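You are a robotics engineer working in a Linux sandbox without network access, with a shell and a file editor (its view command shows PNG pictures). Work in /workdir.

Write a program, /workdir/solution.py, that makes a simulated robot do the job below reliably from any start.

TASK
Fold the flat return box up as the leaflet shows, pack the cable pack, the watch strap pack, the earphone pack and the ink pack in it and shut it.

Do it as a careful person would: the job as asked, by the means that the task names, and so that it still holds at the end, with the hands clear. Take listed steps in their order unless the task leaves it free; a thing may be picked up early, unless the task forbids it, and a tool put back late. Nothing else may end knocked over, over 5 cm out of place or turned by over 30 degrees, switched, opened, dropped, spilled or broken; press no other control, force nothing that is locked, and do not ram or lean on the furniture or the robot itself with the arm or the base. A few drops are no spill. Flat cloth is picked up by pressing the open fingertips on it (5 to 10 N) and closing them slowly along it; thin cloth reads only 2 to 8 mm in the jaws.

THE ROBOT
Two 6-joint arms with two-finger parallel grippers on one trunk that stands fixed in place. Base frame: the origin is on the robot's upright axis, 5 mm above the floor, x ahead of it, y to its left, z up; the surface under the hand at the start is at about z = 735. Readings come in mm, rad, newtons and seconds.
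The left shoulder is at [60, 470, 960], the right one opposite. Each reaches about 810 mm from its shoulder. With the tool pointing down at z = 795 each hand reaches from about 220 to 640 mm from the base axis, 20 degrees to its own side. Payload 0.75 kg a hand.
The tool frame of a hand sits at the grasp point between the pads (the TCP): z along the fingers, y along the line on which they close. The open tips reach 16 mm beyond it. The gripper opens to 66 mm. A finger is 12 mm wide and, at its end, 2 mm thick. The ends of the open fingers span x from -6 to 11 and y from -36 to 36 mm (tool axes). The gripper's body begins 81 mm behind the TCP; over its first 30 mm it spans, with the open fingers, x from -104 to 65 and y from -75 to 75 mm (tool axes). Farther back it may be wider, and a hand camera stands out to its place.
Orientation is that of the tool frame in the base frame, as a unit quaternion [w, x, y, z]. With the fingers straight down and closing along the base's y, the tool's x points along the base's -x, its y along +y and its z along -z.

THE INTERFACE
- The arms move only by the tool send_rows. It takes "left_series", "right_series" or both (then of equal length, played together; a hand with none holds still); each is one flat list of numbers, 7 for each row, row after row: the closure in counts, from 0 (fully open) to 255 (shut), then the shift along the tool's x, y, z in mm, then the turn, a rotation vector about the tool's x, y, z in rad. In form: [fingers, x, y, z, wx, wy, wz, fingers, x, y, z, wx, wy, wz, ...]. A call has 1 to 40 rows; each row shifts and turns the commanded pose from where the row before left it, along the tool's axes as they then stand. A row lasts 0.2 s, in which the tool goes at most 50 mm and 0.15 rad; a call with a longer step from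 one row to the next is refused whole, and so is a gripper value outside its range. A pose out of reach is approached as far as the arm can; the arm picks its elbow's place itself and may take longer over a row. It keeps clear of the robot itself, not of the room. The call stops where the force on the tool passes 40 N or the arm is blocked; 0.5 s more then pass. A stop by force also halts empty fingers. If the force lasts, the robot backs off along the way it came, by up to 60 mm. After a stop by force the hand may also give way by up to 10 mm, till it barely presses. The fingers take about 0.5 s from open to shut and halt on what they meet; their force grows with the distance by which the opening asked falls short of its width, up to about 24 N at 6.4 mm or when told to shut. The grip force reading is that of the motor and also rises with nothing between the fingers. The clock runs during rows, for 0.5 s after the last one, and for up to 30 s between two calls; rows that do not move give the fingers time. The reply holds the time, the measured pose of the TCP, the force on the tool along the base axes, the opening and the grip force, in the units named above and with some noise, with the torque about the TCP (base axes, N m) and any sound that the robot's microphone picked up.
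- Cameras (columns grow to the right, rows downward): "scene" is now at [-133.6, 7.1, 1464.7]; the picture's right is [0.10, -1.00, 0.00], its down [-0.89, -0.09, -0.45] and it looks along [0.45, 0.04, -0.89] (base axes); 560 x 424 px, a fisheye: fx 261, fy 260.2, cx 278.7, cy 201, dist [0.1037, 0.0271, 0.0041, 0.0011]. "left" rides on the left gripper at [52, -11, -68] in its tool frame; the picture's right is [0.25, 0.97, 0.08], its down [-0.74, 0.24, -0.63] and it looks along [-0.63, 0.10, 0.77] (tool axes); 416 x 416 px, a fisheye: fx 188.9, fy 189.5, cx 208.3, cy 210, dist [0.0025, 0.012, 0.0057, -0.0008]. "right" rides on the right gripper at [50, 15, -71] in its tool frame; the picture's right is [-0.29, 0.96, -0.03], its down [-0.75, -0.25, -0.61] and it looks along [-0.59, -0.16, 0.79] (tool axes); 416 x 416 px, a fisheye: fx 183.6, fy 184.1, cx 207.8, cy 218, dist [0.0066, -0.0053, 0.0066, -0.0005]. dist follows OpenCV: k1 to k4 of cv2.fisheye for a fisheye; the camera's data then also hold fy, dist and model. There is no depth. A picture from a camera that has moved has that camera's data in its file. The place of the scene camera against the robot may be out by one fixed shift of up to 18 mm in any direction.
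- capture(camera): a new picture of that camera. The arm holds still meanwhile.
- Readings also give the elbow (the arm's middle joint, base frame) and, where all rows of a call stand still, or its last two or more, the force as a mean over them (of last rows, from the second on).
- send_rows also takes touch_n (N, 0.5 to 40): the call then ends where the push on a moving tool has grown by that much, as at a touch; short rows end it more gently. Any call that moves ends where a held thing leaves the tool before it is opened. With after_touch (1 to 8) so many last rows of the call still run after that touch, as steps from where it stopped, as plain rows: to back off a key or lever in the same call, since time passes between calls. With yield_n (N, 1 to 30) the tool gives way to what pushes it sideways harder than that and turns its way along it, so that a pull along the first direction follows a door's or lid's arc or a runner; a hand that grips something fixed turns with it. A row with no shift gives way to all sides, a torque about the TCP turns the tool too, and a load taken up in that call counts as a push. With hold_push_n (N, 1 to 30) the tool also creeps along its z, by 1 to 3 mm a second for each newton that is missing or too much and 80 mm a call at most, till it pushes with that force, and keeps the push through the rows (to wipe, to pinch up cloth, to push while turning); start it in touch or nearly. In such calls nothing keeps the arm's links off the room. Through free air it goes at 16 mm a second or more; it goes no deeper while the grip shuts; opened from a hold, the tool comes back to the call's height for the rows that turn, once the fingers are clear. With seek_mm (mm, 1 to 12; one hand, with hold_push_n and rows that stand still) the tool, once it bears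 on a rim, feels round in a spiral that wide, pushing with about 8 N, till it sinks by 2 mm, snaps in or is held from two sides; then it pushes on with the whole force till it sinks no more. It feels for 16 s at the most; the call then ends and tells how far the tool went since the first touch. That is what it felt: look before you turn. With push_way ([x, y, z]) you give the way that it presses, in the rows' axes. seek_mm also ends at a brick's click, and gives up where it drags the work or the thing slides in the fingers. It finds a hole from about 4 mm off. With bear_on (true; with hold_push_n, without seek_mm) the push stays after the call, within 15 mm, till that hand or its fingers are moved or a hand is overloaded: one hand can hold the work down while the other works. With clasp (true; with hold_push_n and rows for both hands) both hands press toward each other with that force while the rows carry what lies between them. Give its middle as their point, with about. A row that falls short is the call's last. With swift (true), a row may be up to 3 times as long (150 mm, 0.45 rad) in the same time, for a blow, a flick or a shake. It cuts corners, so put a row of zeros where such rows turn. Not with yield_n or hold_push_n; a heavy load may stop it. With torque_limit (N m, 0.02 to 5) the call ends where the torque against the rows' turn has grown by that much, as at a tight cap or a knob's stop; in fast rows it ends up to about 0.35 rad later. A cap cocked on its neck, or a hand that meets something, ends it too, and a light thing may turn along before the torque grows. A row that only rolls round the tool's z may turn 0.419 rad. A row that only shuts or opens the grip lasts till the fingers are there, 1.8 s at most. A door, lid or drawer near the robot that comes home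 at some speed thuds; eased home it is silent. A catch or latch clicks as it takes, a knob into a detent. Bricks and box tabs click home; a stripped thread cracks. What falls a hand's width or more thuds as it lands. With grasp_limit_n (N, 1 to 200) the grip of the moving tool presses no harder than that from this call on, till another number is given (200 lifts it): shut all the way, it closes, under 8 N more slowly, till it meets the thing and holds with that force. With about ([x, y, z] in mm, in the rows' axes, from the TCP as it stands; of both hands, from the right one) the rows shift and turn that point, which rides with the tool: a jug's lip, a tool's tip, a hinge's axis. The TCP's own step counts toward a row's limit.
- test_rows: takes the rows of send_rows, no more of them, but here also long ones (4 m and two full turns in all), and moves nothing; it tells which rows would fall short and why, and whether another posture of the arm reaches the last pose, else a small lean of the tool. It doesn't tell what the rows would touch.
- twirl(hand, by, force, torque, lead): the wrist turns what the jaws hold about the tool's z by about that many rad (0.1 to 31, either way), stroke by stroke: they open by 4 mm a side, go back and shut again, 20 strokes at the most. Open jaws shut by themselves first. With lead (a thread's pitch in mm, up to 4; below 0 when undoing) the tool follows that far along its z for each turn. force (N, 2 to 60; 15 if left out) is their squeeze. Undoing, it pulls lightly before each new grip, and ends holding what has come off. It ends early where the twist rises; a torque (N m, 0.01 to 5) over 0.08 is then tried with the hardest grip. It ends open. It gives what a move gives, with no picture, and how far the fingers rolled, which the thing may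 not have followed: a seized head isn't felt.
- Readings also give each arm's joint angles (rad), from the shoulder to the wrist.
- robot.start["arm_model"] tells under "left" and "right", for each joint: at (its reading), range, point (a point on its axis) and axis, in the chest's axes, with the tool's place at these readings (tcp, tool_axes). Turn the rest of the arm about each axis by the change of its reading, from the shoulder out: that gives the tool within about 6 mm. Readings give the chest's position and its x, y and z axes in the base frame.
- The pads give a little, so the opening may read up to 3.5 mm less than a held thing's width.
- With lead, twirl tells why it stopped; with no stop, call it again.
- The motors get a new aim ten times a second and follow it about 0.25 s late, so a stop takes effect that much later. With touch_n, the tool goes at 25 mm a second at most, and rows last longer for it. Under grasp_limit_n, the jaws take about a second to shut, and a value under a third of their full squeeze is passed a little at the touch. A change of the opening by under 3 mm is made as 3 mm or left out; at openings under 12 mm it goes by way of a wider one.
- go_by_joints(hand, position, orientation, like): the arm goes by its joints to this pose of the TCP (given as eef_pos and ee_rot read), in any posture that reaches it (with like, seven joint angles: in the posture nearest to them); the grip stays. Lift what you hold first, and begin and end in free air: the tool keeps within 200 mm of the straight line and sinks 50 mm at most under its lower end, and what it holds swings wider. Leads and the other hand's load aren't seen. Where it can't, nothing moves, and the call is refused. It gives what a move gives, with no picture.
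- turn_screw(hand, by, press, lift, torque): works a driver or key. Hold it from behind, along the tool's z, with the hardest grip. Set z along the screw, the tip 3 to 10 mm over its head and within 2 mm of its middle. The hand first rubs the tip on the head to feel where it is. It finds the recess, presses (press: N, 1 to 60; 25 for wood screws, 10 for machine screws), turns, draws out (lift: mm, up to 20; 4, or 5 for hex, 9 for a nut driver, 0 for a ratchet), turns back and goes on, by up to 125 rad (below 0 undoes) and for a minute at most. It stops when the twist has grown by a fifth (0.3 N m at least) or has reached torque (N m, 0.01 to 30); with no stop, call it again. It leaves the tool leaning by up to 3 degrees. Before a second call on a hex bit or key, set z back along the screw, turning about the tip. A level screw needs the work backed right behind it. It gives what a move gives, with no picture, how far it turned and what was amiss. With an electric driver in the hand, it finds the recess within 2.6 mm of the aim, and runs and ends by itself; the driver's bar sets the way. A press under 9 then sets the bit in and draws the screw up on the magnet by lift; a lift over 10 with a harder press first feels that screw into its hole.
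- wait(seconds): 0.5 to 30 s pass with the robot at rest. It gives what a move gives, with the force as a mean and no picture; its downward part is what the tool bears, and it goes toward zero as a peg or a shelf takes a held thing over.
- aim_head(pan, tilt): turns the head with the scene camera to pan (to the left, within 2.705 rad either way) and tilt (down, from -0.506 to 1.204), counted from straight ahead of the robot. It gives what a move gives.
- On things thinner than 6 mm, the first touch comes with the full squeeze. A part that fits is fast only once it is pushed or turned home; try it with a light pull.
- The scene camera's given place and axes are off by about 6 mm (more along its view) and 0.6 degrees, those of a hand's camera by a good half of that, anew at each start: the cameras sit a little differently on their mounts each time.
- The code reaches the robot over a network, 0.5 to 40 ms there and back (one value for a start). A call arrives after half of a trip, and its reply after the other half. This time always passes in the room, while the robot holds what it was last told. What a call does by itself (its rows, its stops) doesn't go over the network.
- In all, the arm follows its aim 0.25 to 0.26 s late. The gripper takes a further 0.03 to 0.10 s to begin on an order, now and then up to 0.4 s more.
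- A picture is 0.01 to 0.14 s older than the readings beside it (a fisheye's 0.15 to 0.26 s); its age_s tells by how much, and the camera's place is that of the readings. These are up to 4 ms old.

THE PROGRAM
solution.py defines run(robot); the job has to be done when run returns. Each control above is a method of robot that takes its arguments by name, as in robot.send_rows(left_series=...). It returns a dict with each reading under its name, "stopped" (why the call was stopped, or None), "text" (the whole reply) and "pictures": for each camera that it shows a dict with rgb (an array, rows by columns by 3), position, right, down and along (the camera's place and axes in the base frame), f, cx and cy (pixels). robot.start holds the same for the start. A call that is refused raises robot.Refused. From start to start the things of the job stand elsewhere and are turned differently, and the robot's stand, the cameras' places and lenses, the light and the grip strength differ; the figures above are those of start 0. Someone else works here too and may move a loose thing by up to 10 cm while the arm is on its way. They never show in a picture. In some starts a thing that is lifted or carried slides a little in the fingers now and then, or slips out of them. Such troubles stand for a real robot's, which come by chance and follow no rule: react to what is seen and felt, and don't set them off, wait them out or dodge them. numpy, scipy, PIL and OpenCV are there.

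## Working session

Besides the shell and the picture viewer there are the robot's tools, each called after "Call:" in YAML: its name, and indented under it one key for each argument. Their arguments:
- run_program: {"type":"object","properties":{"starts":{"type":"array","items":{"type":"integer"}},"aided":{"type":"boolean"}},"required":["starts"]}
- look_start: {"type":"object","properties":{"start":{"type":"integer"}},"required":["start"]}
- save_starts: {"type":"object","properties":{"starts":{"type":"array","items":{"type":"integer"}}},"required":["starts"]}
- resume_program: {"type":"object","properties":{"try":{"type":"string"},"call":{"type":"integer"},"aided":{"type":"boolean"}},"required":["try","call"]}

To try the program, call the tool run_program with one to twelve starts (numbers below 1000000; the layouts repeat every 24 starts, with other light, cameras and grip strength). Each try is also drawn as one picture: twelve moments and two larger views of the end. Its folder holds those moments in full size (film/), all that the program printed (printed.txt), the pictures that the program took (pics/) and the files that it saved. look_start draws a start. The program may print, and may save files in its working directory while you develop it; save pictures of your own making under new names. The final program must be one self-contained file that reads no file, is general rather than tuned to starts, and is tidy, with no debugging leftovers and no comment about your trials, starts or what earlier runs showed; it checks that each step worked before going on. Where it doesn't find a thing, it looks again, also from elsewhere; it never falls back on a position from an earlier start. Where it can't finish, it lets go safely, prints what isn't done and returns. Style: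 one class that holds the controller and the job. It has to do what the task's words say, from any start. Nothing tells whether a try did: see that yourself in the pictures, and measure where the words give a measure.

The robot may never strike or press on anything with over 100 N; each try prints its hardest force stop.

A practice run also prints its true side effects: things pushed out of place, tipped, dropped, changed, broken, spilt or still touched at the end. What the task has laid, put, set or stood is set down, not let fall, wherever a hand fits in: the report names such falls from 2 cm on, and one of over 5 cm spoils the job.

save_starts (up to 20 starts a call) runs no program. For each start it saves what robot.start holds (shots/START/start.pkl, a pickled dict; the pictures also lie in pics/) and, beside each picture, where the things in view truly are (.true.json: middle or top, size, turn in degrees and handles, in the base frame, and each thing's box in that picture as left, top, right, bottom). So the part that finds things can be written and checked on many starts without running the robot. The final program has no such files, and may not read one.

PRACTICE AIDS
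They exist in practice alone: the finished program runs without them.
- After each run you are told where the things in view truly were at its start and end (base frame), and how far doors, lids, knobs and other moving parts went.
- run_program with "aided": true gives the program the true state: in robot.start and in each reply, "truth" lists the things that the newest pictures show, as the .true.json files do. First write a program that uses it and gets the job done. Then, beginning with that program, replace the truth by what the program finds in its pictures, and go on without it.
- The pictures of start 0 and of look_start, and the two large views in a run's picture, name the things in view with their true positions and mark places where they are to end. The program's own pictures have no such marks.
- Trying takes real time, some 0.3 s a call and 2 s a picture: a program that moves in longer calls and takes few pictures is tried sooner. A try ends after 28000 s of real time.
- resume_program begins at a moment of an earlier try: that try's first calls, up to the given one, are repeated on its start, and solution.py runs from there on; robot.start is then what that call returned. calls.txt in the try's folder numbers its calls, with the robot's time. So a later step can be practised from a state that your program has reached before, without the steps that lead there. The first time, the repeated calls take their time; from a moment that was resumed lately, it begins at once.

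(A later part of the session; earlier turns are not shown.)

```bash
cd /workdir && ls && wc -l src/*.py && cat solution.py && cat full.py && cat last.sh && cat build.sh && cat dev/dbg.py
```

```text
build.sh
cal.pkl
cal4.pkl
dev
ed.py
full.py
geo.py
kk.py
last.sh
mock.py
mont.py
mosaic.npy
pics
pk.py
runs
shots
solution.py
src
start0
t1.py
t10.py
t11.py
t12.py
t13.py
t2.py
t3.py
t4.py
t5.py
t6.py
t7.py
t8.py
t9.py
truth.py
v
  274 src/0_head.py
  264 src/1_arms.py
  323 src/2_sight.py
  349 src/3_folding.py
  192 src/4_packing.py
   44 src/5_job.py
 1446 total
import sys; sys.path.insert(0,'/workdir/dev')
from dbg import *
def run(robot):
    c=D(robot,('103_start28',441)); c.verbose=['press_shut']; c.watch=['back wall','lid','wall top','inner wall']
    def t():
        c.anchor(RIGHT); c.park(RIGHT); c.say(c.pose(RIGHT)[0]-c.aim[RIGHT].tip); c.go(LEFT,c.shifted(LEFT,5*UP)); c.say(c.pose(LEFT)[0]-c.aim[LEFT].tip)
        c.stow(PACKS[2],c.seek(PACKS[2],vec(290,-12,0),False)); sol.PACKS=PACKS[3:]
    c.steps(t,'pack_all','shut','finish')
import sys; sys.path.insert(0,'/workdir/dev')
from dbg import *
def run(robot):
    D(robot).steps('prepare','fold_sides','fold_front','fold_back','pack_all','shut','finish')
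#!/bin/bash
for d in $(ls -d /workdir/runs/$(ls /workdir/runs | tail -1 | cut -c1-3)_*); do echo "== $(basename $d)"; sed 's/\.0\b//g; s/\([0-9]\)\.\([] ]\)/\1\2/g; s/,//g; s/-0\b\([^.]\)/0\1/g' $d/out.txt | tr -s ' ' | grep -E "${2:-.}" | tail -${1:-100}; done
#!/bin/bash
cd /workdir; cat src/[0-9]*.py > dev/sol.py
import pickle,traceback,time,builtins,sol
from sol import *
np.set_printoptions(precision=1,suppress=True,linewidth=200)
SHORT={n:''.join(w[0] for w in n.split()) for n in FOLD}; SHORT.update({'lid':'lid','flap':'flap'})
def tname(n): return 'flat return box '+n.replace('wing','lid wing').replace('flap','lid flap')
def overlay(c,p,state,sc=1.5):
    im=cv2.resize(p['rgb'][:,:,::-1].copy(),None,fx=sc,fy=sc,interpolation=cv2.INTER_CUBIC)
    o,P,px,w,sl=c.contour(p,state); m,f=c.find_edges(p,px,w,3)
    for a,mm,ff in zip(px,m,f): cv2.circle(im,tuple(np.int32((a+.5)*sc*8-4)),8,(0,255,0) if ff and abs(mm)<1 else (0,0,255) if ff else (255,0,255),-1,cv2.LINE_AA,3)
    return im
RAW=('rgb','f','fy','cx','cy','dist','camera','mount','joints')
class D(BoxPacker):
    verbose=(); side=ZERO; heard=''
    def __init__(s,robot,state=None):
        s.out=open('out.txt','w'); sol.print=s.say; s.n=0; s.T={}; s.fresh={}
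        if state: s.robot=robot; s.reply=robot.start; s.__dict__.update(pickle.load(open(f'/workdir/runs/{state[0]}/state_{state[1]}.pkl','rb')))
        else: super().__init__(robot)
        s.troubles=RuntimeError,robot.Refused; s.split=0; s.watch=(); s.side=ZERO
    def dump(s): return {k:v for k,v in s.__dict__.items() if k not in('robot','reply','out','verbose','troubles','tr','bend')}
    def mark(s,tag=''): pickle.dump(s.dump(),open(f'state_{s.n}.pkl','wb')); tag and s.say('MARK',s.n,tag,int(s.reply['time_s']))
    def say(s,*a): builtins.print(*a,file=s.out,flush=True)
    def where(s): return [f.name for f in traceback.extract_stack() if f.filename.endswith('sol.py')]
    def call(s,control,**k):
        s.n+=1; r=super().call(control,**k)
        if 'truth' in r: s.fresh={t['name']:t for t in r['truth']}; s.T.update(s.fresh)
        w=s.where(); tag=([x for x in w if x not in('play','go','fly','grip','<lambda>','settle','pause')] or [''])[-1]
        if control in('send_rows','wait'):
            for l in r['text'].split('\n'):
                if not l.startswith(('left_','right_','time','chest','head','stops so far','left joints allow','right joints allow')): s.say('  >>',s.n,tag,l.replace('; the commanded pose is now the measured one','').replace('the held thing left the tool','LEFT')[:130])
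            if set(w)&set(s.verbose) and 'settle' not in w:
                for h in HANDS:
                    if h+'_series' in k: s.say('   ',s.n,tag,h[0],s.fingertip(h,s.side),'e',((s.pose(h)[0]-s.aim[h].tip)@s.heading()).round(),'g',s.gap(h),round(r[h+'_finger_force']),'F',(r[h+'_contact_force']@s.heading()).round(),s.tr(s.watch))
        return r
    watch=(); split=0
    def play(s,paths,**k):
        n=max(map(len,paths.values())); w=s.where()
        if not(s.split and set(w)&set(s.verbose)) or {'fly','park','overlook'}&set(w): return super().play(paths,**k)
        for i in range(0,n,s.split): super().play({h:p[i:i+s.split] or p[-1:] for h,p in paths.items()},**k)
    def tr(s,names): return ' '.join('%s%s'%(SHORT[n],'%.0f'%s.fresh[tname(n)]['now'] if tname(n) in s.fresh else '?') for n in names)
    def truebox(s):
        T=s.fresh; b=T.get('flat return box')
        if not b: return None
        a=b['yaw']
        for u,v,k in(('right side','left side',0),('flap','front wall',90),('back wall','front wall',90)):
            if tname(u) in T and tname(v) in T: a=bearing(*np.subtract(T[tname(u)]['pivot'],T[tname(v)]['pivot'])[:2])-k; break
        return vec(*b['centre'],a)-(0,0,1.5,0)
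    def update(s,pictures,state,spreads):
        before=(s.state.copy(),s.doubt.copy(),np.array(state),spreads); ag=s.agreement; res=[]
        s.agreement=lambda p,st:res.append((ag(p,st),st)) or res[-1][0]
        ok=super().update(pictures,state,spreads); del s.agreement; (a,b),st=res[np.argmax([r[0][0]-3*r[0][1]-3*i for i,r in enumerate(res)])]
        s.quality='%d/%d'%(a,b); w=s.where()
        if not ok: s.say('  BAD',s.n,w[-1],s.quality)
        if 'calibrate' not in w or not ok:
            for p in pictures: cv2.imwrite(f'p{s.n:04d}_{p["camera"]}.jpg',overlay(s,p,st))
        pickle.dump((before,[{k:p[k] for k in RAW if k in p} for p in pictures],s.fresh,s.hues,s.shoulder,s.links,s.crank),open(f'u{s.n:04d}.pkl','wb'))
        return ok
    def survey(s,folds=(),*a,**k):
        super().survey(folds,*a,**k); s.report(folds)
    def glance(s,*a): r=super().glance(*a); s.say('glance',end='') if 0 else 0; s.report(()); return r
    def report(s,folds):
        s.mark(); t=s.truebox(); e=''
        if t is not None:
            d=s.state[40:44]-t; d[3]=wrap(d[3]); s.__dict__.setdefault('off',d); e=' '.join('%.0f'%x for x in(d-s.off)[[0,1,3]])
        out=[]
        for n in FOLD:
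            tv=s.fresh.get(tname(n),{}).get('now')
            if n in dict(folds) or tv is not None and abs(tv-s.fold(n))>4: out.append('%s=%.0f'%(SHORT[n],s.fold(n))+('(%.0f)'%tv if tv is not None else ''))
        s.say(s.n,'%ds'%s.reply['time_s'],s.state[[40,41,43]].round(),'e',e,s.quality,*out)
    def steps(s,*names):
        try:
            for n in names:
                n() if callable(n) else getattr(s,n)(); s.mark(n if isinstance(n,str) else 'x')
        except Exception as e:
            s.say('FAIL',s.n,repr(e),[(f.name,f.lineno) for f in traceback.extract_tb(e.__traceback__)][-5:]); s.mark()
    def footprint(s,p,pack,around,reach):
        b,q=super().footprint(p,pack,around,reach); t=s.fresh.get(pack.name); e=''
        if t: e='e %.0f %.0f a%.0f s%.0f %.0f'%(*(b[:2]-t['centre'][:2]-s.__dict__.get('off',ZERO)[:2]),wrap(b[3]-t['yaw']-90*(t['size'][0]>t['size'][1]),180),*(b[4:]-sorted(t['size'][:2])))
        pickle.dump(([({k:p[k] for k in RAW if k in p},s.state.copy(),pack.name,p['camera'],s.fresh,(around,reach))],s.hues,s.shoulder,s.links,s.crank),open(f'k{s.n:04d}.pkl','wb'))
        if 'stow' in s.verbose or q<.2 and p['camera']!=SCENE or q<.06: s.say('  ',s.n,pack.name[:5],p['camera'][0],b[[0,1,3,4,5]].round(),'q%.2f'%q,e)
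        return b,q
    def stow(s,pack,block):
        b=super().stow(pack,block); s.mark(); s.say(s.n,'%ds'%s.reply['time_s'],pack.name[:5],((b[:3]-s.origin())@s.heading())[:2].round(),b[4:].round()); return b
```

```bash
cd /workdir && cat src/0_head.py src/1_arms.py
```

```text
"""Folds the flat return box, puts the four packs in it and shuts it.

Lengths are mm, forces N, joint angles rad and all other angles degrees.
The box frame lies under the middle of the base: x to the right side, y to the lid, z up.
"""
import re
from collections import namedtuple
from contextlib import suppress

import cv2
import numpy as np
from scipy.ndimage import map_coordinates
from scipy.spatial.transform import Rotation

RIGHT, LEFT, SCENE = "right", "left", "scene"
HANDS = (RIGHT, LEFT)
MIRROR = {RIGHT: 1, LEFT: -1}
EX, EY, UP = np.eye(3)
ZERO = np.zeros(3)

# The gripper: fingertips beyond the TCP, widest opening, and points of its body from the fingertips.
TIP, WIDE = 16.0, 66.0
BODY = np.array([(0, 0, 0), (0, 0, -50), (-104, 20, -105), (-104, -20, -105), (70, 0, -90),
                 (0, 75, -97), (0, -75, -97), (0, 0, -150), (0, 0, -216)], float)
CAMERA = np.array([50, 0, -87.0])
JOINTS = [0, 1, 3, 4, 5, 6]
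STIFFNESS = np.array([70, 320, 227, 25, 130, 10.0])  # N m / rad
FRICTION = np.array([2.5, 9.5, 9.5, 5, 3, 3.5]) / 1000  # rad by which a joint trails its command

# What a hand is to do: the point between its fingertips, its axes, its opening and its push.
Aim = namedtuple("Aim", "tip axes gap force", defaults=(ZERO,))
Panel = namedtuple("Panel", "parent hinge out outline")

CARD = 3.0
SIDE_X, WALL_Y, EAR_Y, LID_X = 86.5, 69.0, 65.6, 82.2
WALL, WALL_TOP, LID = 45.2, 6.5, 127.8


def cut_blank():
    """The panels of the flat blank, each after the panel that it is hinged on."""
    def whole(half):
        return half + [(-x, y) for x, y in half[::-1]]

    panels = {
        "base": (None, (0, 0), (0, 1), whole([(86.5, -69), (86.5, 69)])),
        "front wall": ("base", (0, -69), (0, -1), whole([(87.7, -114.2), (87.7, -69)])),
        "wall top": ("front wall", (0, -114.2), (0, -1), whole([(83.5, -120.7), (83.5, -114.2)])),
        "inner wall": ("wall top", (0, -120.7), (0, -1), whole(
            [(31, -165.3), (33, -168.3), (62, -168.3), (64, -165.3), (80.5, -165.3), (83.2, -120.7)])),
        "back wall": ("base", (0, 69), (0, 1), whole([(86.5, 69), (86.5, 114.2)])),
        "lid": ("back wall", (0, 114.2), (0, 1), whole([(82.2, 114.2), (82.2, 242)])),
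        "flap": ("lid", (0, 242), (0, 1), whole([(77.5, 242), (65.3, 279)])),
    }
    pairs = {
        "side": ("base", (86.5, 0), (1, 0), [(86.5, -65.6), (131.5, -65.6), (131.5, 65.6), (86.5, 65.6)]),
        "front ear": ("side", (110, -65.6), (0, -1),
                      [(89.3, -65.6), (89.3, -125.4), (120.3, -125.4), (129.6, -106), (129.7, -65.6)]),
        "back ear": ("side", (110, 65.6), (0, 1),
                     [(129.7, 65.6), (129.6, 98.5), (120.3, 118.3), (89.3, 118.3), (89.3, 65.6)]),
        "wing": ("lid", (82.2, 180), (1, 0), [(82.2, 120), (90, 123), (97, 127.5), (103, 134),
                                              (111.3, 146), (119, 161), (119, 221), (82.2, 235.5)]),
    }
    for name, (parent, hinge, out, outline) in pairs.items():
        for side, sign in MIRROR.items():
            flip = np.array([sign, 1])
            panels[f"{side} {name}"] = (f"{side} side" if parent == "side" else parent,
                                        hinge * flip, out * flip, (outline * flip)[::sign])
    return {name: Panel(parent, np.r_[hinge, CARD / 2], np.r_[out, 0.0], np.array(outline, float))
            for name, (parent, hinge, out, outline) in panels.items()}


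PANELS = cut_blank()
NAMES = list(PANELS)
FRONT, SPRUNG_BACK = ("front wall", "wall top", "inner wall"), (52, 38, 71)

# The estimate that all pictures refine. For an arm: joint offsets, shift and tilt of its base,
# shift and turn of its camera. Then the scene camera's shift and turn, the box and its folds.
SLOTS = {RIGHT: slice(0, 17), LEFT: slice(17, 34), SCENE: slice(34, 40)}
BOX_X, BOX_Y, BOX_Z, BOX_YAW = range(40, 44)
FOLD = {name: 44 + i for i, name in enumerate(NAMES[1:])}
ARM_DOUBT = [.03, .02, .02, .06, .04, .06, 5, 5, 2, .008, .008, 2.5, 2.5, 2.5, .004, .004, .004]
FIRST_DOUBT = 2 * ARM_DOUBT + [10] * 3 + [.008] * 3 + [30, 30, 15, 10] + [.2] * len(FOLD)
DRIFT = {BOX_X: 8, BOX_Y: 8, BOX_YAW: 3}

# Places in the base frame: the middle of the right arm's part of the table, where the hands wait,
# and where the box is put (x, y, yaw) so that the arms reach the part that is folded next.
TABLE, TABLE_Z = (400, -260), 738
PARKED = {RIGHT: (340, -470, 960), LEFT: (300, 270, 960)}
SIDES_SITE, FRONT_SITE, LATCH_SITE, BACK_SITE = (335, -300, -90), (365, -305, 10), (340, -190, -95), (325, -165, -168)
DRAG_SITE, RELAY = (430, -260), (330, -5)

TRAY, TRAY_HEIGHT, TRAY_FLOOR = (176, 246), 12, 4
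GRIP_HEIGHT, HOVER = 8, 68

# A pack's colour is log(red / green) and log(green / blue), counted from grey; GREY is counted from the card.
Pack = namedtuple("Pack", "name colour size corner")
GREY = (-.15, -.27)
PACKS = (Pack("cable pack", (-.9, .6), (36, 67), (-1, 1)), Pack("watch strap pack", (.5, .9), (32, 71), (1, 1)),
         Pack("earphone pack", (-.5, -.55), (42, 52), (1, -1)), Pack("ink pack", (.37, -.68), (38, 53), (-1, -1)))


def vec(*values):
    return np.array(values, float)


def norm(v):
    return np.linalg.norm(v, axis=-1)


def unit(v):
    return v / (norm(v)[..., None] + 1e-12)


def sin(angle):
    return np.sin(np.radians(angle))


def cos(angle):
    return np.cos(np.radians(angle))


def bearing(x, y):
    return np.degrees(np.arctan2(y, x))


def wrap(angle, period=360):
    return (angle + period / 2) % period - period / 2


def rotation(vector):
    return cv2.Rodrigues(np.asarray(vector, float))[0]


def rotation_vector(matrix):
    return Rotation.from_matrix(matrix).as_rotvec()


def turn(axis, angle):
    return rotation(axis * np.radians(angle))


def tool(along, closing):
    """Tool axes from the way that the fingers point and the line on which they close."""
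    z = unit(along)
    y = unit(closing - z * (z @ closing))
    return np.c_[np.cross(y, z), y, z]


def leaning(closing, lean=ZERO):
    """Tool axes with the fingers down and the gripper leaning along `lean` by its length in degrees."""
    return tool(-unit(lean) * sin(norm(lean)) - UP * cos(norm(lean)), closing)


def flipped(aim):
    return aim._replace(axes=aim.axes * (-1, -1, 1))


def aligned(aims, last):
    """The aims, each with the gripper the same way round as in the one before."""
    result = []
    for aim in aims:
        last = aim if np.sum((aim.axes * last.axes)[:, :2]) > 0 else flipped(aim)
        result.append(last)
    return result


def rising(angle, out=EY):
    return out * cos(angle) + UP * sin(angle)


def beyond(out, *links):
    """The end of a chain of panels (length, angle to the table) on the front or the back of the base."""
    return out * WALL_Y + CARD / 2 * UP + sum(length * rising(angle, out) for length, angle in links)


def lid_point(wall, lid, reach, inward=0):
    return beyond(EY, (WALL, wall), (reach, wall + lid), (inward, wall + lid + 90))


def grid(reach, step):
    """Level points around the origin, as an image."""
    ticks = np.arange(-reach, reach + 1, step, dtype=float)
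    return np.stack(np.meshgrid(ticks, ticks, [0.], indexing="ij"), -1)[:, :, 0]


def project(picture, points):
    """Pixels of points that are given in the axes of a fisheye camera."""
    radius = np.hypot(points[..., 0], points[..., 1]) + 1e-9
    angle = np.arctan2(radius, points[..., 2])
    scale = angle * np.polyval([*picture["dist"][::-1], 1], angle ** 2) / radius
    return points[..., :2] * scale[..., None] * (picture["f"], picture["fy"]) + (picture["cx"], picture["cy"])


def sample(image, pixels):
    return map_coordinates(image, [pixels[..., 1], pixels[..., 0]], order=1)


def climb(score, start, spreads):
    """Searches some slots of a vector for the best score near its start, in ever smaller strides."""
    values, best = start, score(start)
    for stride in (2, 1, .5, .25):
        for _ in range(6):
            before = best
            for slot, spread in spreads.items():
                for sign in (1, -1):
                    trial = values.copy()
                    trial[slot] += sign * stride * spread
                    value = score(trial) - sum(((trial[k] - start[k]) / spreads[k]) ** 2 for k in spreads)
                    if value > best:
                        values, best = trial, value
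                        break
            if best == before:
                break
    return values


def border(block, margin=0, along=(-.4, -.3, -.2, -.1, 0, .1, .2, .3, .4)):
    """Points along the four sides of a level rectangle (x, y, z, yaw, width, length)."""
    points = vec(*[turn(UP, side) @ (.5, part, 0) for side in (0, 90, 180, 270) for part in along])
    return block[:3] + points * (block[4] + 2 * margin, block[5] + 2 * margin, 0) @ turn(UP, block[3]).T


def find_rectangle(level, places, size, margin):
    """The rectangle of about some size around which a map falls off most, and by how much on each side."""
    def cells(block, out):
        return (border(block, out) - places[0, 0])[:, 1::-1] / step

    def drops(block, out):
        return (sample(level, cells(block, -out)) - sample(level, cells(block, out))).reshape(4, -1).mean(1)

    def stretched(change):
        ahead, behind = change[:2], change[2:4]
        return block + np.r_[turn(UP, block[3])[:, :2] @ (ahead - behind) / 2, change[4], ahead + behind]

    step = norm(places[0, 1] - places[0, 0])
    half = int((norm(size) / 2 + 2 * margin) / step)
    found = []
    for yaw in range(0, 180, 5):
        block, kernel = vec(*places[half, half], yaw, *size), np.zeros((2 * half + 1, 2 * half + 1))
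        for sign in (1, -1):
            np.add.at(kernel.T, tuple(np.int32(cells(block, -sign * margin) + .5).T), sign)
        fit = cv2.filter2D(level, -1, kernel)[half:-half, half:-half]
        found.append((fit.max(), vec(*places[half:-half, half:-half].reshape(-1, 3)[fit.argmax()], yaw, *size)))
    block = max(found, key=lambda pair: pair[0])[1]
    for out in (.65 * margin, .35 * margin):
        block = stretched(climb(lambda trial: 150 * drops(stretched(trial), out).mean(), np.zeros(5),
                                dict(enumerate(4 * [.8 * margin] + [3]))))
    return block, drops(block, margin / 2)


def require(condition, complaint):
    if not condition:
        raise RuntimeError(complaint)


class BoxPacker:
    """The controller of both arms, what the cameras know of the box, and the job."""

    def __init__(self, robot):
        self.robot = robot
        self.reply = robot.start
        self.state = np.zeros(len(FIRST_DOUBT))
        self.state[BOX_Z] = TABLE_Z
        self.doubt = np.diag(np.square(FIRST_DOUBT))
        self.troubles = RuntimeError, robot.Refused
        self.hues, self.heard, self.tray = {}, "", None
        self.measure_arms()
        self.trace_outlines()
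        self.lead = {hand: np.zeros((2, 6)) for hand in HANDS}
        self.way = {hand: np.zeros(6) for hand in HANDS}
        self.wanted = {hand: self.joints(hand) for hand in HANDS}
        self.driven = dict(self.wanted)
        self.aim = {hand: Aim(*self.pose(hand), WIDE) for hand in HANDS}
        self.command = {hand: self.reading(hand) for hand in HANDS}
    # ---------------------------------------------------------------- kinematics

    def measure_arms(self):
        models = self.reply["arm_model"]
        self.shoulder = {hand: np.add(models[hand]["point"][1], self.reply["chest position"]) for hand in HANDS}
        model = models[RIGHT]
        upper, fore, hand = np.diff([model["point"][i] for i in (1, 3, 5)] + [model["tcp"]], axis=0)
        self.links = norm(upper), norm(fore), norm(hand) + TIP
        self.crank = np.arccos(unit(upper)[2]) - model["at"][1]
        self.limits = np.array(model["range"])[JOINTS]

    def chain(self, hand, q):
        """Fingertip, tool axes, and a point and the axis of each joint, for an arm without errors."""
        sign = MIRROR[hand]
        plane = rotation(UP * sign * q[0])
        fore = plane @ rotation(EY * (q[1] + q[2])) @ rotation(UP * sign * q[3])
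        axes = fore @ rotation(EY * q[4]) @ rotation(UP * sign * q[5])
        shoulder = self.shoulder[hand]
        elbow = shoulder + self.links[0] * plane @ vec(np.sin(q[1] + self.crank), 0, np.cos(q[1] + self.crank))
        wrist = elbow + self.links[1] * fore[:, 2]
        return (wrist + self.links[2] * axes[:, 2], axes, np.array([shoulder, shoulder, elbow, wrist, wrist, wrist]),
                np.array([sign * UP, plane[:, 1], plane[:, 1], sign * fore[:, 2], fore[:, 1], sign * axes[:, 2]]))

    def forward(self, hand, q, errors):
        """Where the fingertips and the tool axes truly are at these joint readings."""
        tip, axes = self.chain(hand, q + errors[:6])[:2]
        tilt = rotation([*errors[9:11], 0])
        return self.shoulder[hand] + errors[6:9] + tilt @ (tip - self.shoulder[hand]), tilt @ axes

    def inverse(self, hand, aim):
        """The joint readings at which the hand truly meets an aim; out of reach, the arm is straight."""
        errors, sign = self.state[SLOTS[hand]], MIRROR[hand]
        upper, fore, length = self.links
        tilt = rotation([*errors[9:11], 0])
        axes = tilt.T @ aim.axes
        wrist = tilt.T @ (aim.tip - self.shoulder[hand] - errors[6:9]) - length * axes[:, 2]
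        swing = np.arctan2(wrist[1], wrist[0])
        bend = np.arccos(np.clip((wrist @ wrist - upper ** 2 - fore ** 2) / (2 * upper * fore), -1, 1))
        pitch = np.arccos(unit(wrist)[2]) - np.arctan2(fore * np.sin(bend), upper + fore * np.cos(bend))
        rest = (rotation(UP * swing) @ rotation(EY * (pitch + bend))).T @ axes
        return vec(sign * swing, pitch - self.crank, bend + self.crank, sign * np.arctan2(rest[1, 2], rest[0, 2]),
                   np.arccos(np.clip(rest[2, 2], -1, 1)), sign * np.arctan2(rest[2, 1], -rest[2, 0])) - errors[:6]

    def reading(self, hand):
        w, x, y, z = self.reply[f"{hand}_ee_rot"]
        axes = Rotation.from_quat([x, y, z, w]).as_matrix()
        return Aim(self.reply[f"{hand}_eef_pos"] + TIP * axes[:, 2], axes, self.gap(hand))

    def gap(self, hand):
        return self.reply[f"{hand}_finger_gap"]

    def joints(self, hand):
        """The joint readings, refined by the finer reading of the tool's place."""
        q = np.array(self.reply[f"{hand}_joint angles"])[JOINTS]
        tip, axes, points, ways = self.chain(hand, q)
        tcp = tip - TIP * axes[:, 2]
        slope = np.cross(ways, tcp - points)
        return q + np.linalg.solve(slope @ slope.T + 180 ** 2 * np.eye(6), slope @ (self.reply[f"{hand}_eef_pos"] - tcp))

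    def pose(self, hand):
        return self.forward(hand, self.joints(hand), self.state[SLOTS[hand]])

    def ease(self, hand, aims):
        """How freely an arm passes through some aims; below zero it doesn't."""
        q = np.unwrap([self.inverse(hand, aim) for aim in aims], axis=0)
        body = np.array([aim.tip + BODY @ aim.axes.T for aim in aims])
        other = self.aim[LEFT if hand == RIGHT else RIGHT]
        apart = norm(body[:, :, None] - (other.tip + BODY @ other.axes.T))
        margins = [self.limits[:, 1] - q - .03, q - self.limits[:, 0] - .03, (q[:, 2] - .45) / 2,
                   np.minimum(q[:, 4] - .25, (2.1 - np.abs(q[:, 3])) / 4),
                   (norm(body[:, -1, :2] - self.shoulder[hand][:2]) - 170) / 200,
                   np.maximum(body[..., 0] - 165, body[..., 2] - 865) / 150, (apart - 60) / 300]
        return min(.3, *(np.min(margin) for margin in margins)) - .005 * np.abs(q[:, 5]).max()

    def way_round(self, hand, aims):
        """The first of some aims, with the gripper that way round in which the arm passes them all best."""
        return max((aims[0], flipped(aims[0])), key=lambda first: self.ease(hand, aligned(aims, first)))

    # ---------------------------------------------------------------- motion

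    def call(self, control, **arguments):
        reply = getattr(self.robot, control)(**arguments)
        if "time_s" in reply:
            self.reply = reply
        self.heard += "".join(re.findall("heard:(.*)", reply["text"]))
        return reply

    def compensate(self, hand, aim):
        """The command under which the soft joints come to rest at an aim and press with its force."""
        q = self.inverse(hand, aim)
        require(np.abs(q - self.wanted[hand]).max() < 1.2, f"the {hand} wrist would have to flip")
        tip, axes, points, ways = self.chain(hand, q)
        torque = np.cross(ways, tip - points) @ aim.force / 1000
        masses = .81 * points[2] + .6 * points[3] + .6 * (tip - 116 * axes[:, 2]) - 2.01 * points[1]
        load = 9.81e-3 * norm(masses[:2]) - torque[1]
        back, ahead = self.lead[hand] + [-FRICTION, FRICTION]
        back[1] -= max(0, .0028 * load - FRICTION[1])
        driven = q + torque / STIFFNESS
        self.way[hand] = np.clip(self.way[hand] + (driven - self.driven[hand]) / .001, -1, 1)
        self.wanted[hand], self.driven[hand], self.aim[hand] = q, driven, aim
        lead = back + (ahead - back) * (self.way[hand] + 1) / 2
        return Aim(*self.chain(hand, driven + lead)[:2], aim.gap)

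    @staticmethod
    def steps_needed(start, end, step, swing):
        angle = norm(rotation_vector(start.axes.T @ end.axes))
        return int(max(norm(end.tip - start.tip) / step, angle / swing, norm(end.force - start.force) / 8.5)) + 1

    @staticmethod
    def between(start, end, count):
        swing = rotation_vector(start.axes.T @ end.axes)
        return [Aim(start.tip + (end.tip - start.tip) * part, start.axes @ rotation(swing * part),
                    start.gap + (end.gap - start.gap) * part, start.force + (end.force - start.force) * part)
                for part in np.arange(1, count + 1) / count]

    def line(self, hand, aims, step=8):
        """A row of aims, at most `step` apart, from the hand's last aim through the given ones."""
        path = [self.aim[hand]]
        for aim in aligned(aims, path[0]):
            path += self.between(path[-1], aim, self.steps_needed(path[-1], aim, step, .11))
        return path[1:]

    def series(self, hand, commands):
        numbers = []
        for new in commands:
            old, self.command[hand] = self.command[hand], new
            shift = old.axes.T @ (new.tip - old.tip - TIP * (new.axes - old.axes)[:, 2])
            numbers += [np.clip(255 * (1 - new.gap / WIDE), 0, 255), *shift, *rotation_vector(old.axes.T @ new.axes)]
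        return [float(number) for number in numbers]

    def anchor(self, hand):
        """Commands an arm to where it is, for a pose out of reach leaves its command unknown."""
        with suppress(self.robot.Refused):
            self.call("go_by_joints", hand=hand, position=self.reply[f"{hand}_eef_pos"],
                      orientation=self.reply[f"{hand}_ee_rot"], like=self.reply[f"{hand}_joint angles"])

    def send(self, todo, holding, options):
        """Sends rows of commands, and tells what kept the hands from ending them, if anything.

        Card that gives way in the jaws stops a call like a lost load, so the rows are taken up again,
        unless the opening is now less than that of what the hand was `holding`.
        """
        stops = 0
        while all(todo.values()):
            rows = {hand: [self.command[hand]] for hand in todo}
            for commands in zip(*todo.values()):
                pairs = list(zip(rows.values(), commands))
                parts = max(self.steps_needed(done[-1], new, 46, .148) for done, new in pairs)
                for done, new in pairs:
                    done += self.between(done[-1], new, parts)
            reply = self.call("send_rows", **options,
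                              **{f"{hand}_series": self.series(hand, rows[hand][1:41]) for hand in rows})
            if not reply["stopped"] and "out of reach" not in reply["text"]:
                todo = {hand: rows[hand][41:] for hand in rows}
                continue
            for hand in () if reply["stopped"] else HANDS:
                self.anchor(hand)
            stops += 1
            row = re.search(r"row (\d+)", reply["text"])
            todo = {hand: done[int(row[1]) + 1 if row else 41:] or done[-1:] for hand, done in rows.items()}
            todo = {hand: todo.get(hand, [self.command[hand]] * max(map(len, todo.values()))) for hand in HANDS}
            self.command = {hand: self.reading(hand)._replace(gap=todo[hand][0].gap) for hand in HANDS}
            if reply["stopped"] and "left the tool" not in reply["text"]:
                return "a hand ran into something"
            if any(self.gap(hand) < least for hand, least in holding.items()):
                return "it slipped from the fingers"
            if stops > 8:
                return "a hand doesn't get where it should"
        return None

    def play(self, paths, holding=-1, pressing=False, **options):
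        """Plays a path of aims for one hand or both; only `pressing` may end short of it."""
        count = max(map(len, paths.values()))
        todo = {hand: [self.compensate(hand, aim) for aim in aligned(path + path[-1:] * count, self.aim[hand])[:count]]
                for hand, path in paths.items()}
        complaint = self.send(todo, dict.fromkeys(paths, holding), options)
        if complaint or any(norm(self.pose(hand)[0] - self.aim[hand].tip) > 30 for hand in paths):
            for hand in paths:
                self.wanted[hand], self.aim[hand] = self.joints(hand), Aim(*self.pose(hand), self.command[hand].gap)
            require(pressing, complaint or "a hand is held back")

    def go(self, hand, *aims, step=8, rest=0, **options):
        path = self.line(hand, aims, step)
        self.play({hand: path + path[-1:] * rest}, **options)

    def shifted(self, hand, shift):
        aim = self.aim[hand]
        return Aim(aim.tip + shift, aim.axes, aim.gap)

    def grip(self, hand, gap, **options):
        self.go(hand, self.aim[hand]._replace(gap=gap), rest=1, **options)
        return self.gap(hand)

    def settle(self, hand, tolerance=1.0):
        """In free air: learns by how much the joints trail their commands, and makes up for it."""
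        for _ in range(2):
            if norm(self.pose(hand)[0] - self.aim[hand].tip) < tolerance:
                return
            short = np.clip(self.wanted[hand] - self.joints(hand), -.015, .015)
            way = self.way[hand]
            self.lead[hand] += (.65 + .15 * np.outer((-1, 1), np.sign(way))) * short * (np.abs(way) > .9)
            self.lead[hand] = np.clip(self.lead[hand], -.02, .02)
            self.way[hand] = np.where(np.abs(short) > .001, np.sign(short), way)
            self.go(hand, self.aim[hand])

    def travel(self, hand, aim, height=None):
        """Rises above the box, swings across by the joints and comes straight down on an aim."""
        start = self.shifted(hand, ZERO)
        level = self.state[BOX_Z] + (height or max(90, self.box_height() + 45))
        first, last = (end._replace(tip=vec(*end.tip[:2], max(end.tip[2], level))) for end in (start, aim))
        path = self.line(hand, [start, self.shifted(hand, 4 * UP), first], 25) if start.tip[2] < level else [start]
        q0, q1 = self.inverse(hand, first), self.inverse(hand, last)
        for q in np.linspace(q0, q1, int(np.max(np.abs(q1 - q0) / [.07, .07, .09, .1, .1, .13])) + 2)[1:]:
            tip, axes = self.forward(hand, q, self.state[SLOTS[hand]])
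            path.append(Aim(vec(*tip[:2], max(tip[2], level)), axes, aim.gap))
        return path + self.between(last, aim, self.steps_needed(last, aim, 15, .11))

    def fly(self, hand, aim, *later, height=None, **options):
        """Travels to an aim, the way round that suits the later aims too."""
        first = self.way_round(hand, [aim, *later])
        require(self.ease(hand, aligned([aim, *later], first)) > -.1, f"the {hand} arm doesn't reach there")
        self.play({hand: self.travel(hand, first, height)}, **options)
        self.settle(hand)

    def park(self, *hands):
        paths = {hand: self.travel(hand, Aim(vec(*PARKED[hand]), leaning(EY), self.aim[hand].gap))
                 for hand in hands if norm(self.aim[hand].tip - PARKED[hand]) > 1}
        if paths:
            self.play(paths)

    def pause(self, seconds):
        self.call("wait", seconds=seconds)

    # ---------------------------------------------------------------- the box frame

    def origin(self):
        return self.state[BOX_X:BOX_YAW]

    def heading(self):
        return turn(UP, self.state[BOX_YAW])

    def place(self, point):
        return self.origin() + self.heading() @ point

    def fold(self, name):
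        return self.state[FOLD[name]]

    def expect(self, names, angles):
        self.state[[FOLD[name] for name in names]] = angles

    def at(self, point, axes, gap=0., finger=0, ask=None, force=ZERO):
        """An aim in the box frame: the fingertip on the tool's +y or -y side, or their middle, at a point.

        The fingers are expected to stand `gap` apart; with `ask` they are told another opening, to squeeze.
        """
        return Aim(self.place(point - axes[:, 1] * finger * gap / 2), self.heading() @ axes,
                   gap if ask is None else ask, self.heading() @ force)

    def fingertip(self, hand, side=ZERO):
        """Where the fingertip on that side is in the box frame."""
        tip, axes = self.pose(hand)
        closing = axes[:, 1] @ self.heading()
        return (tip - self.origin()) @ self.heading() + closing * np.sign(closing @ side) * self.gap(hand) / 2
```

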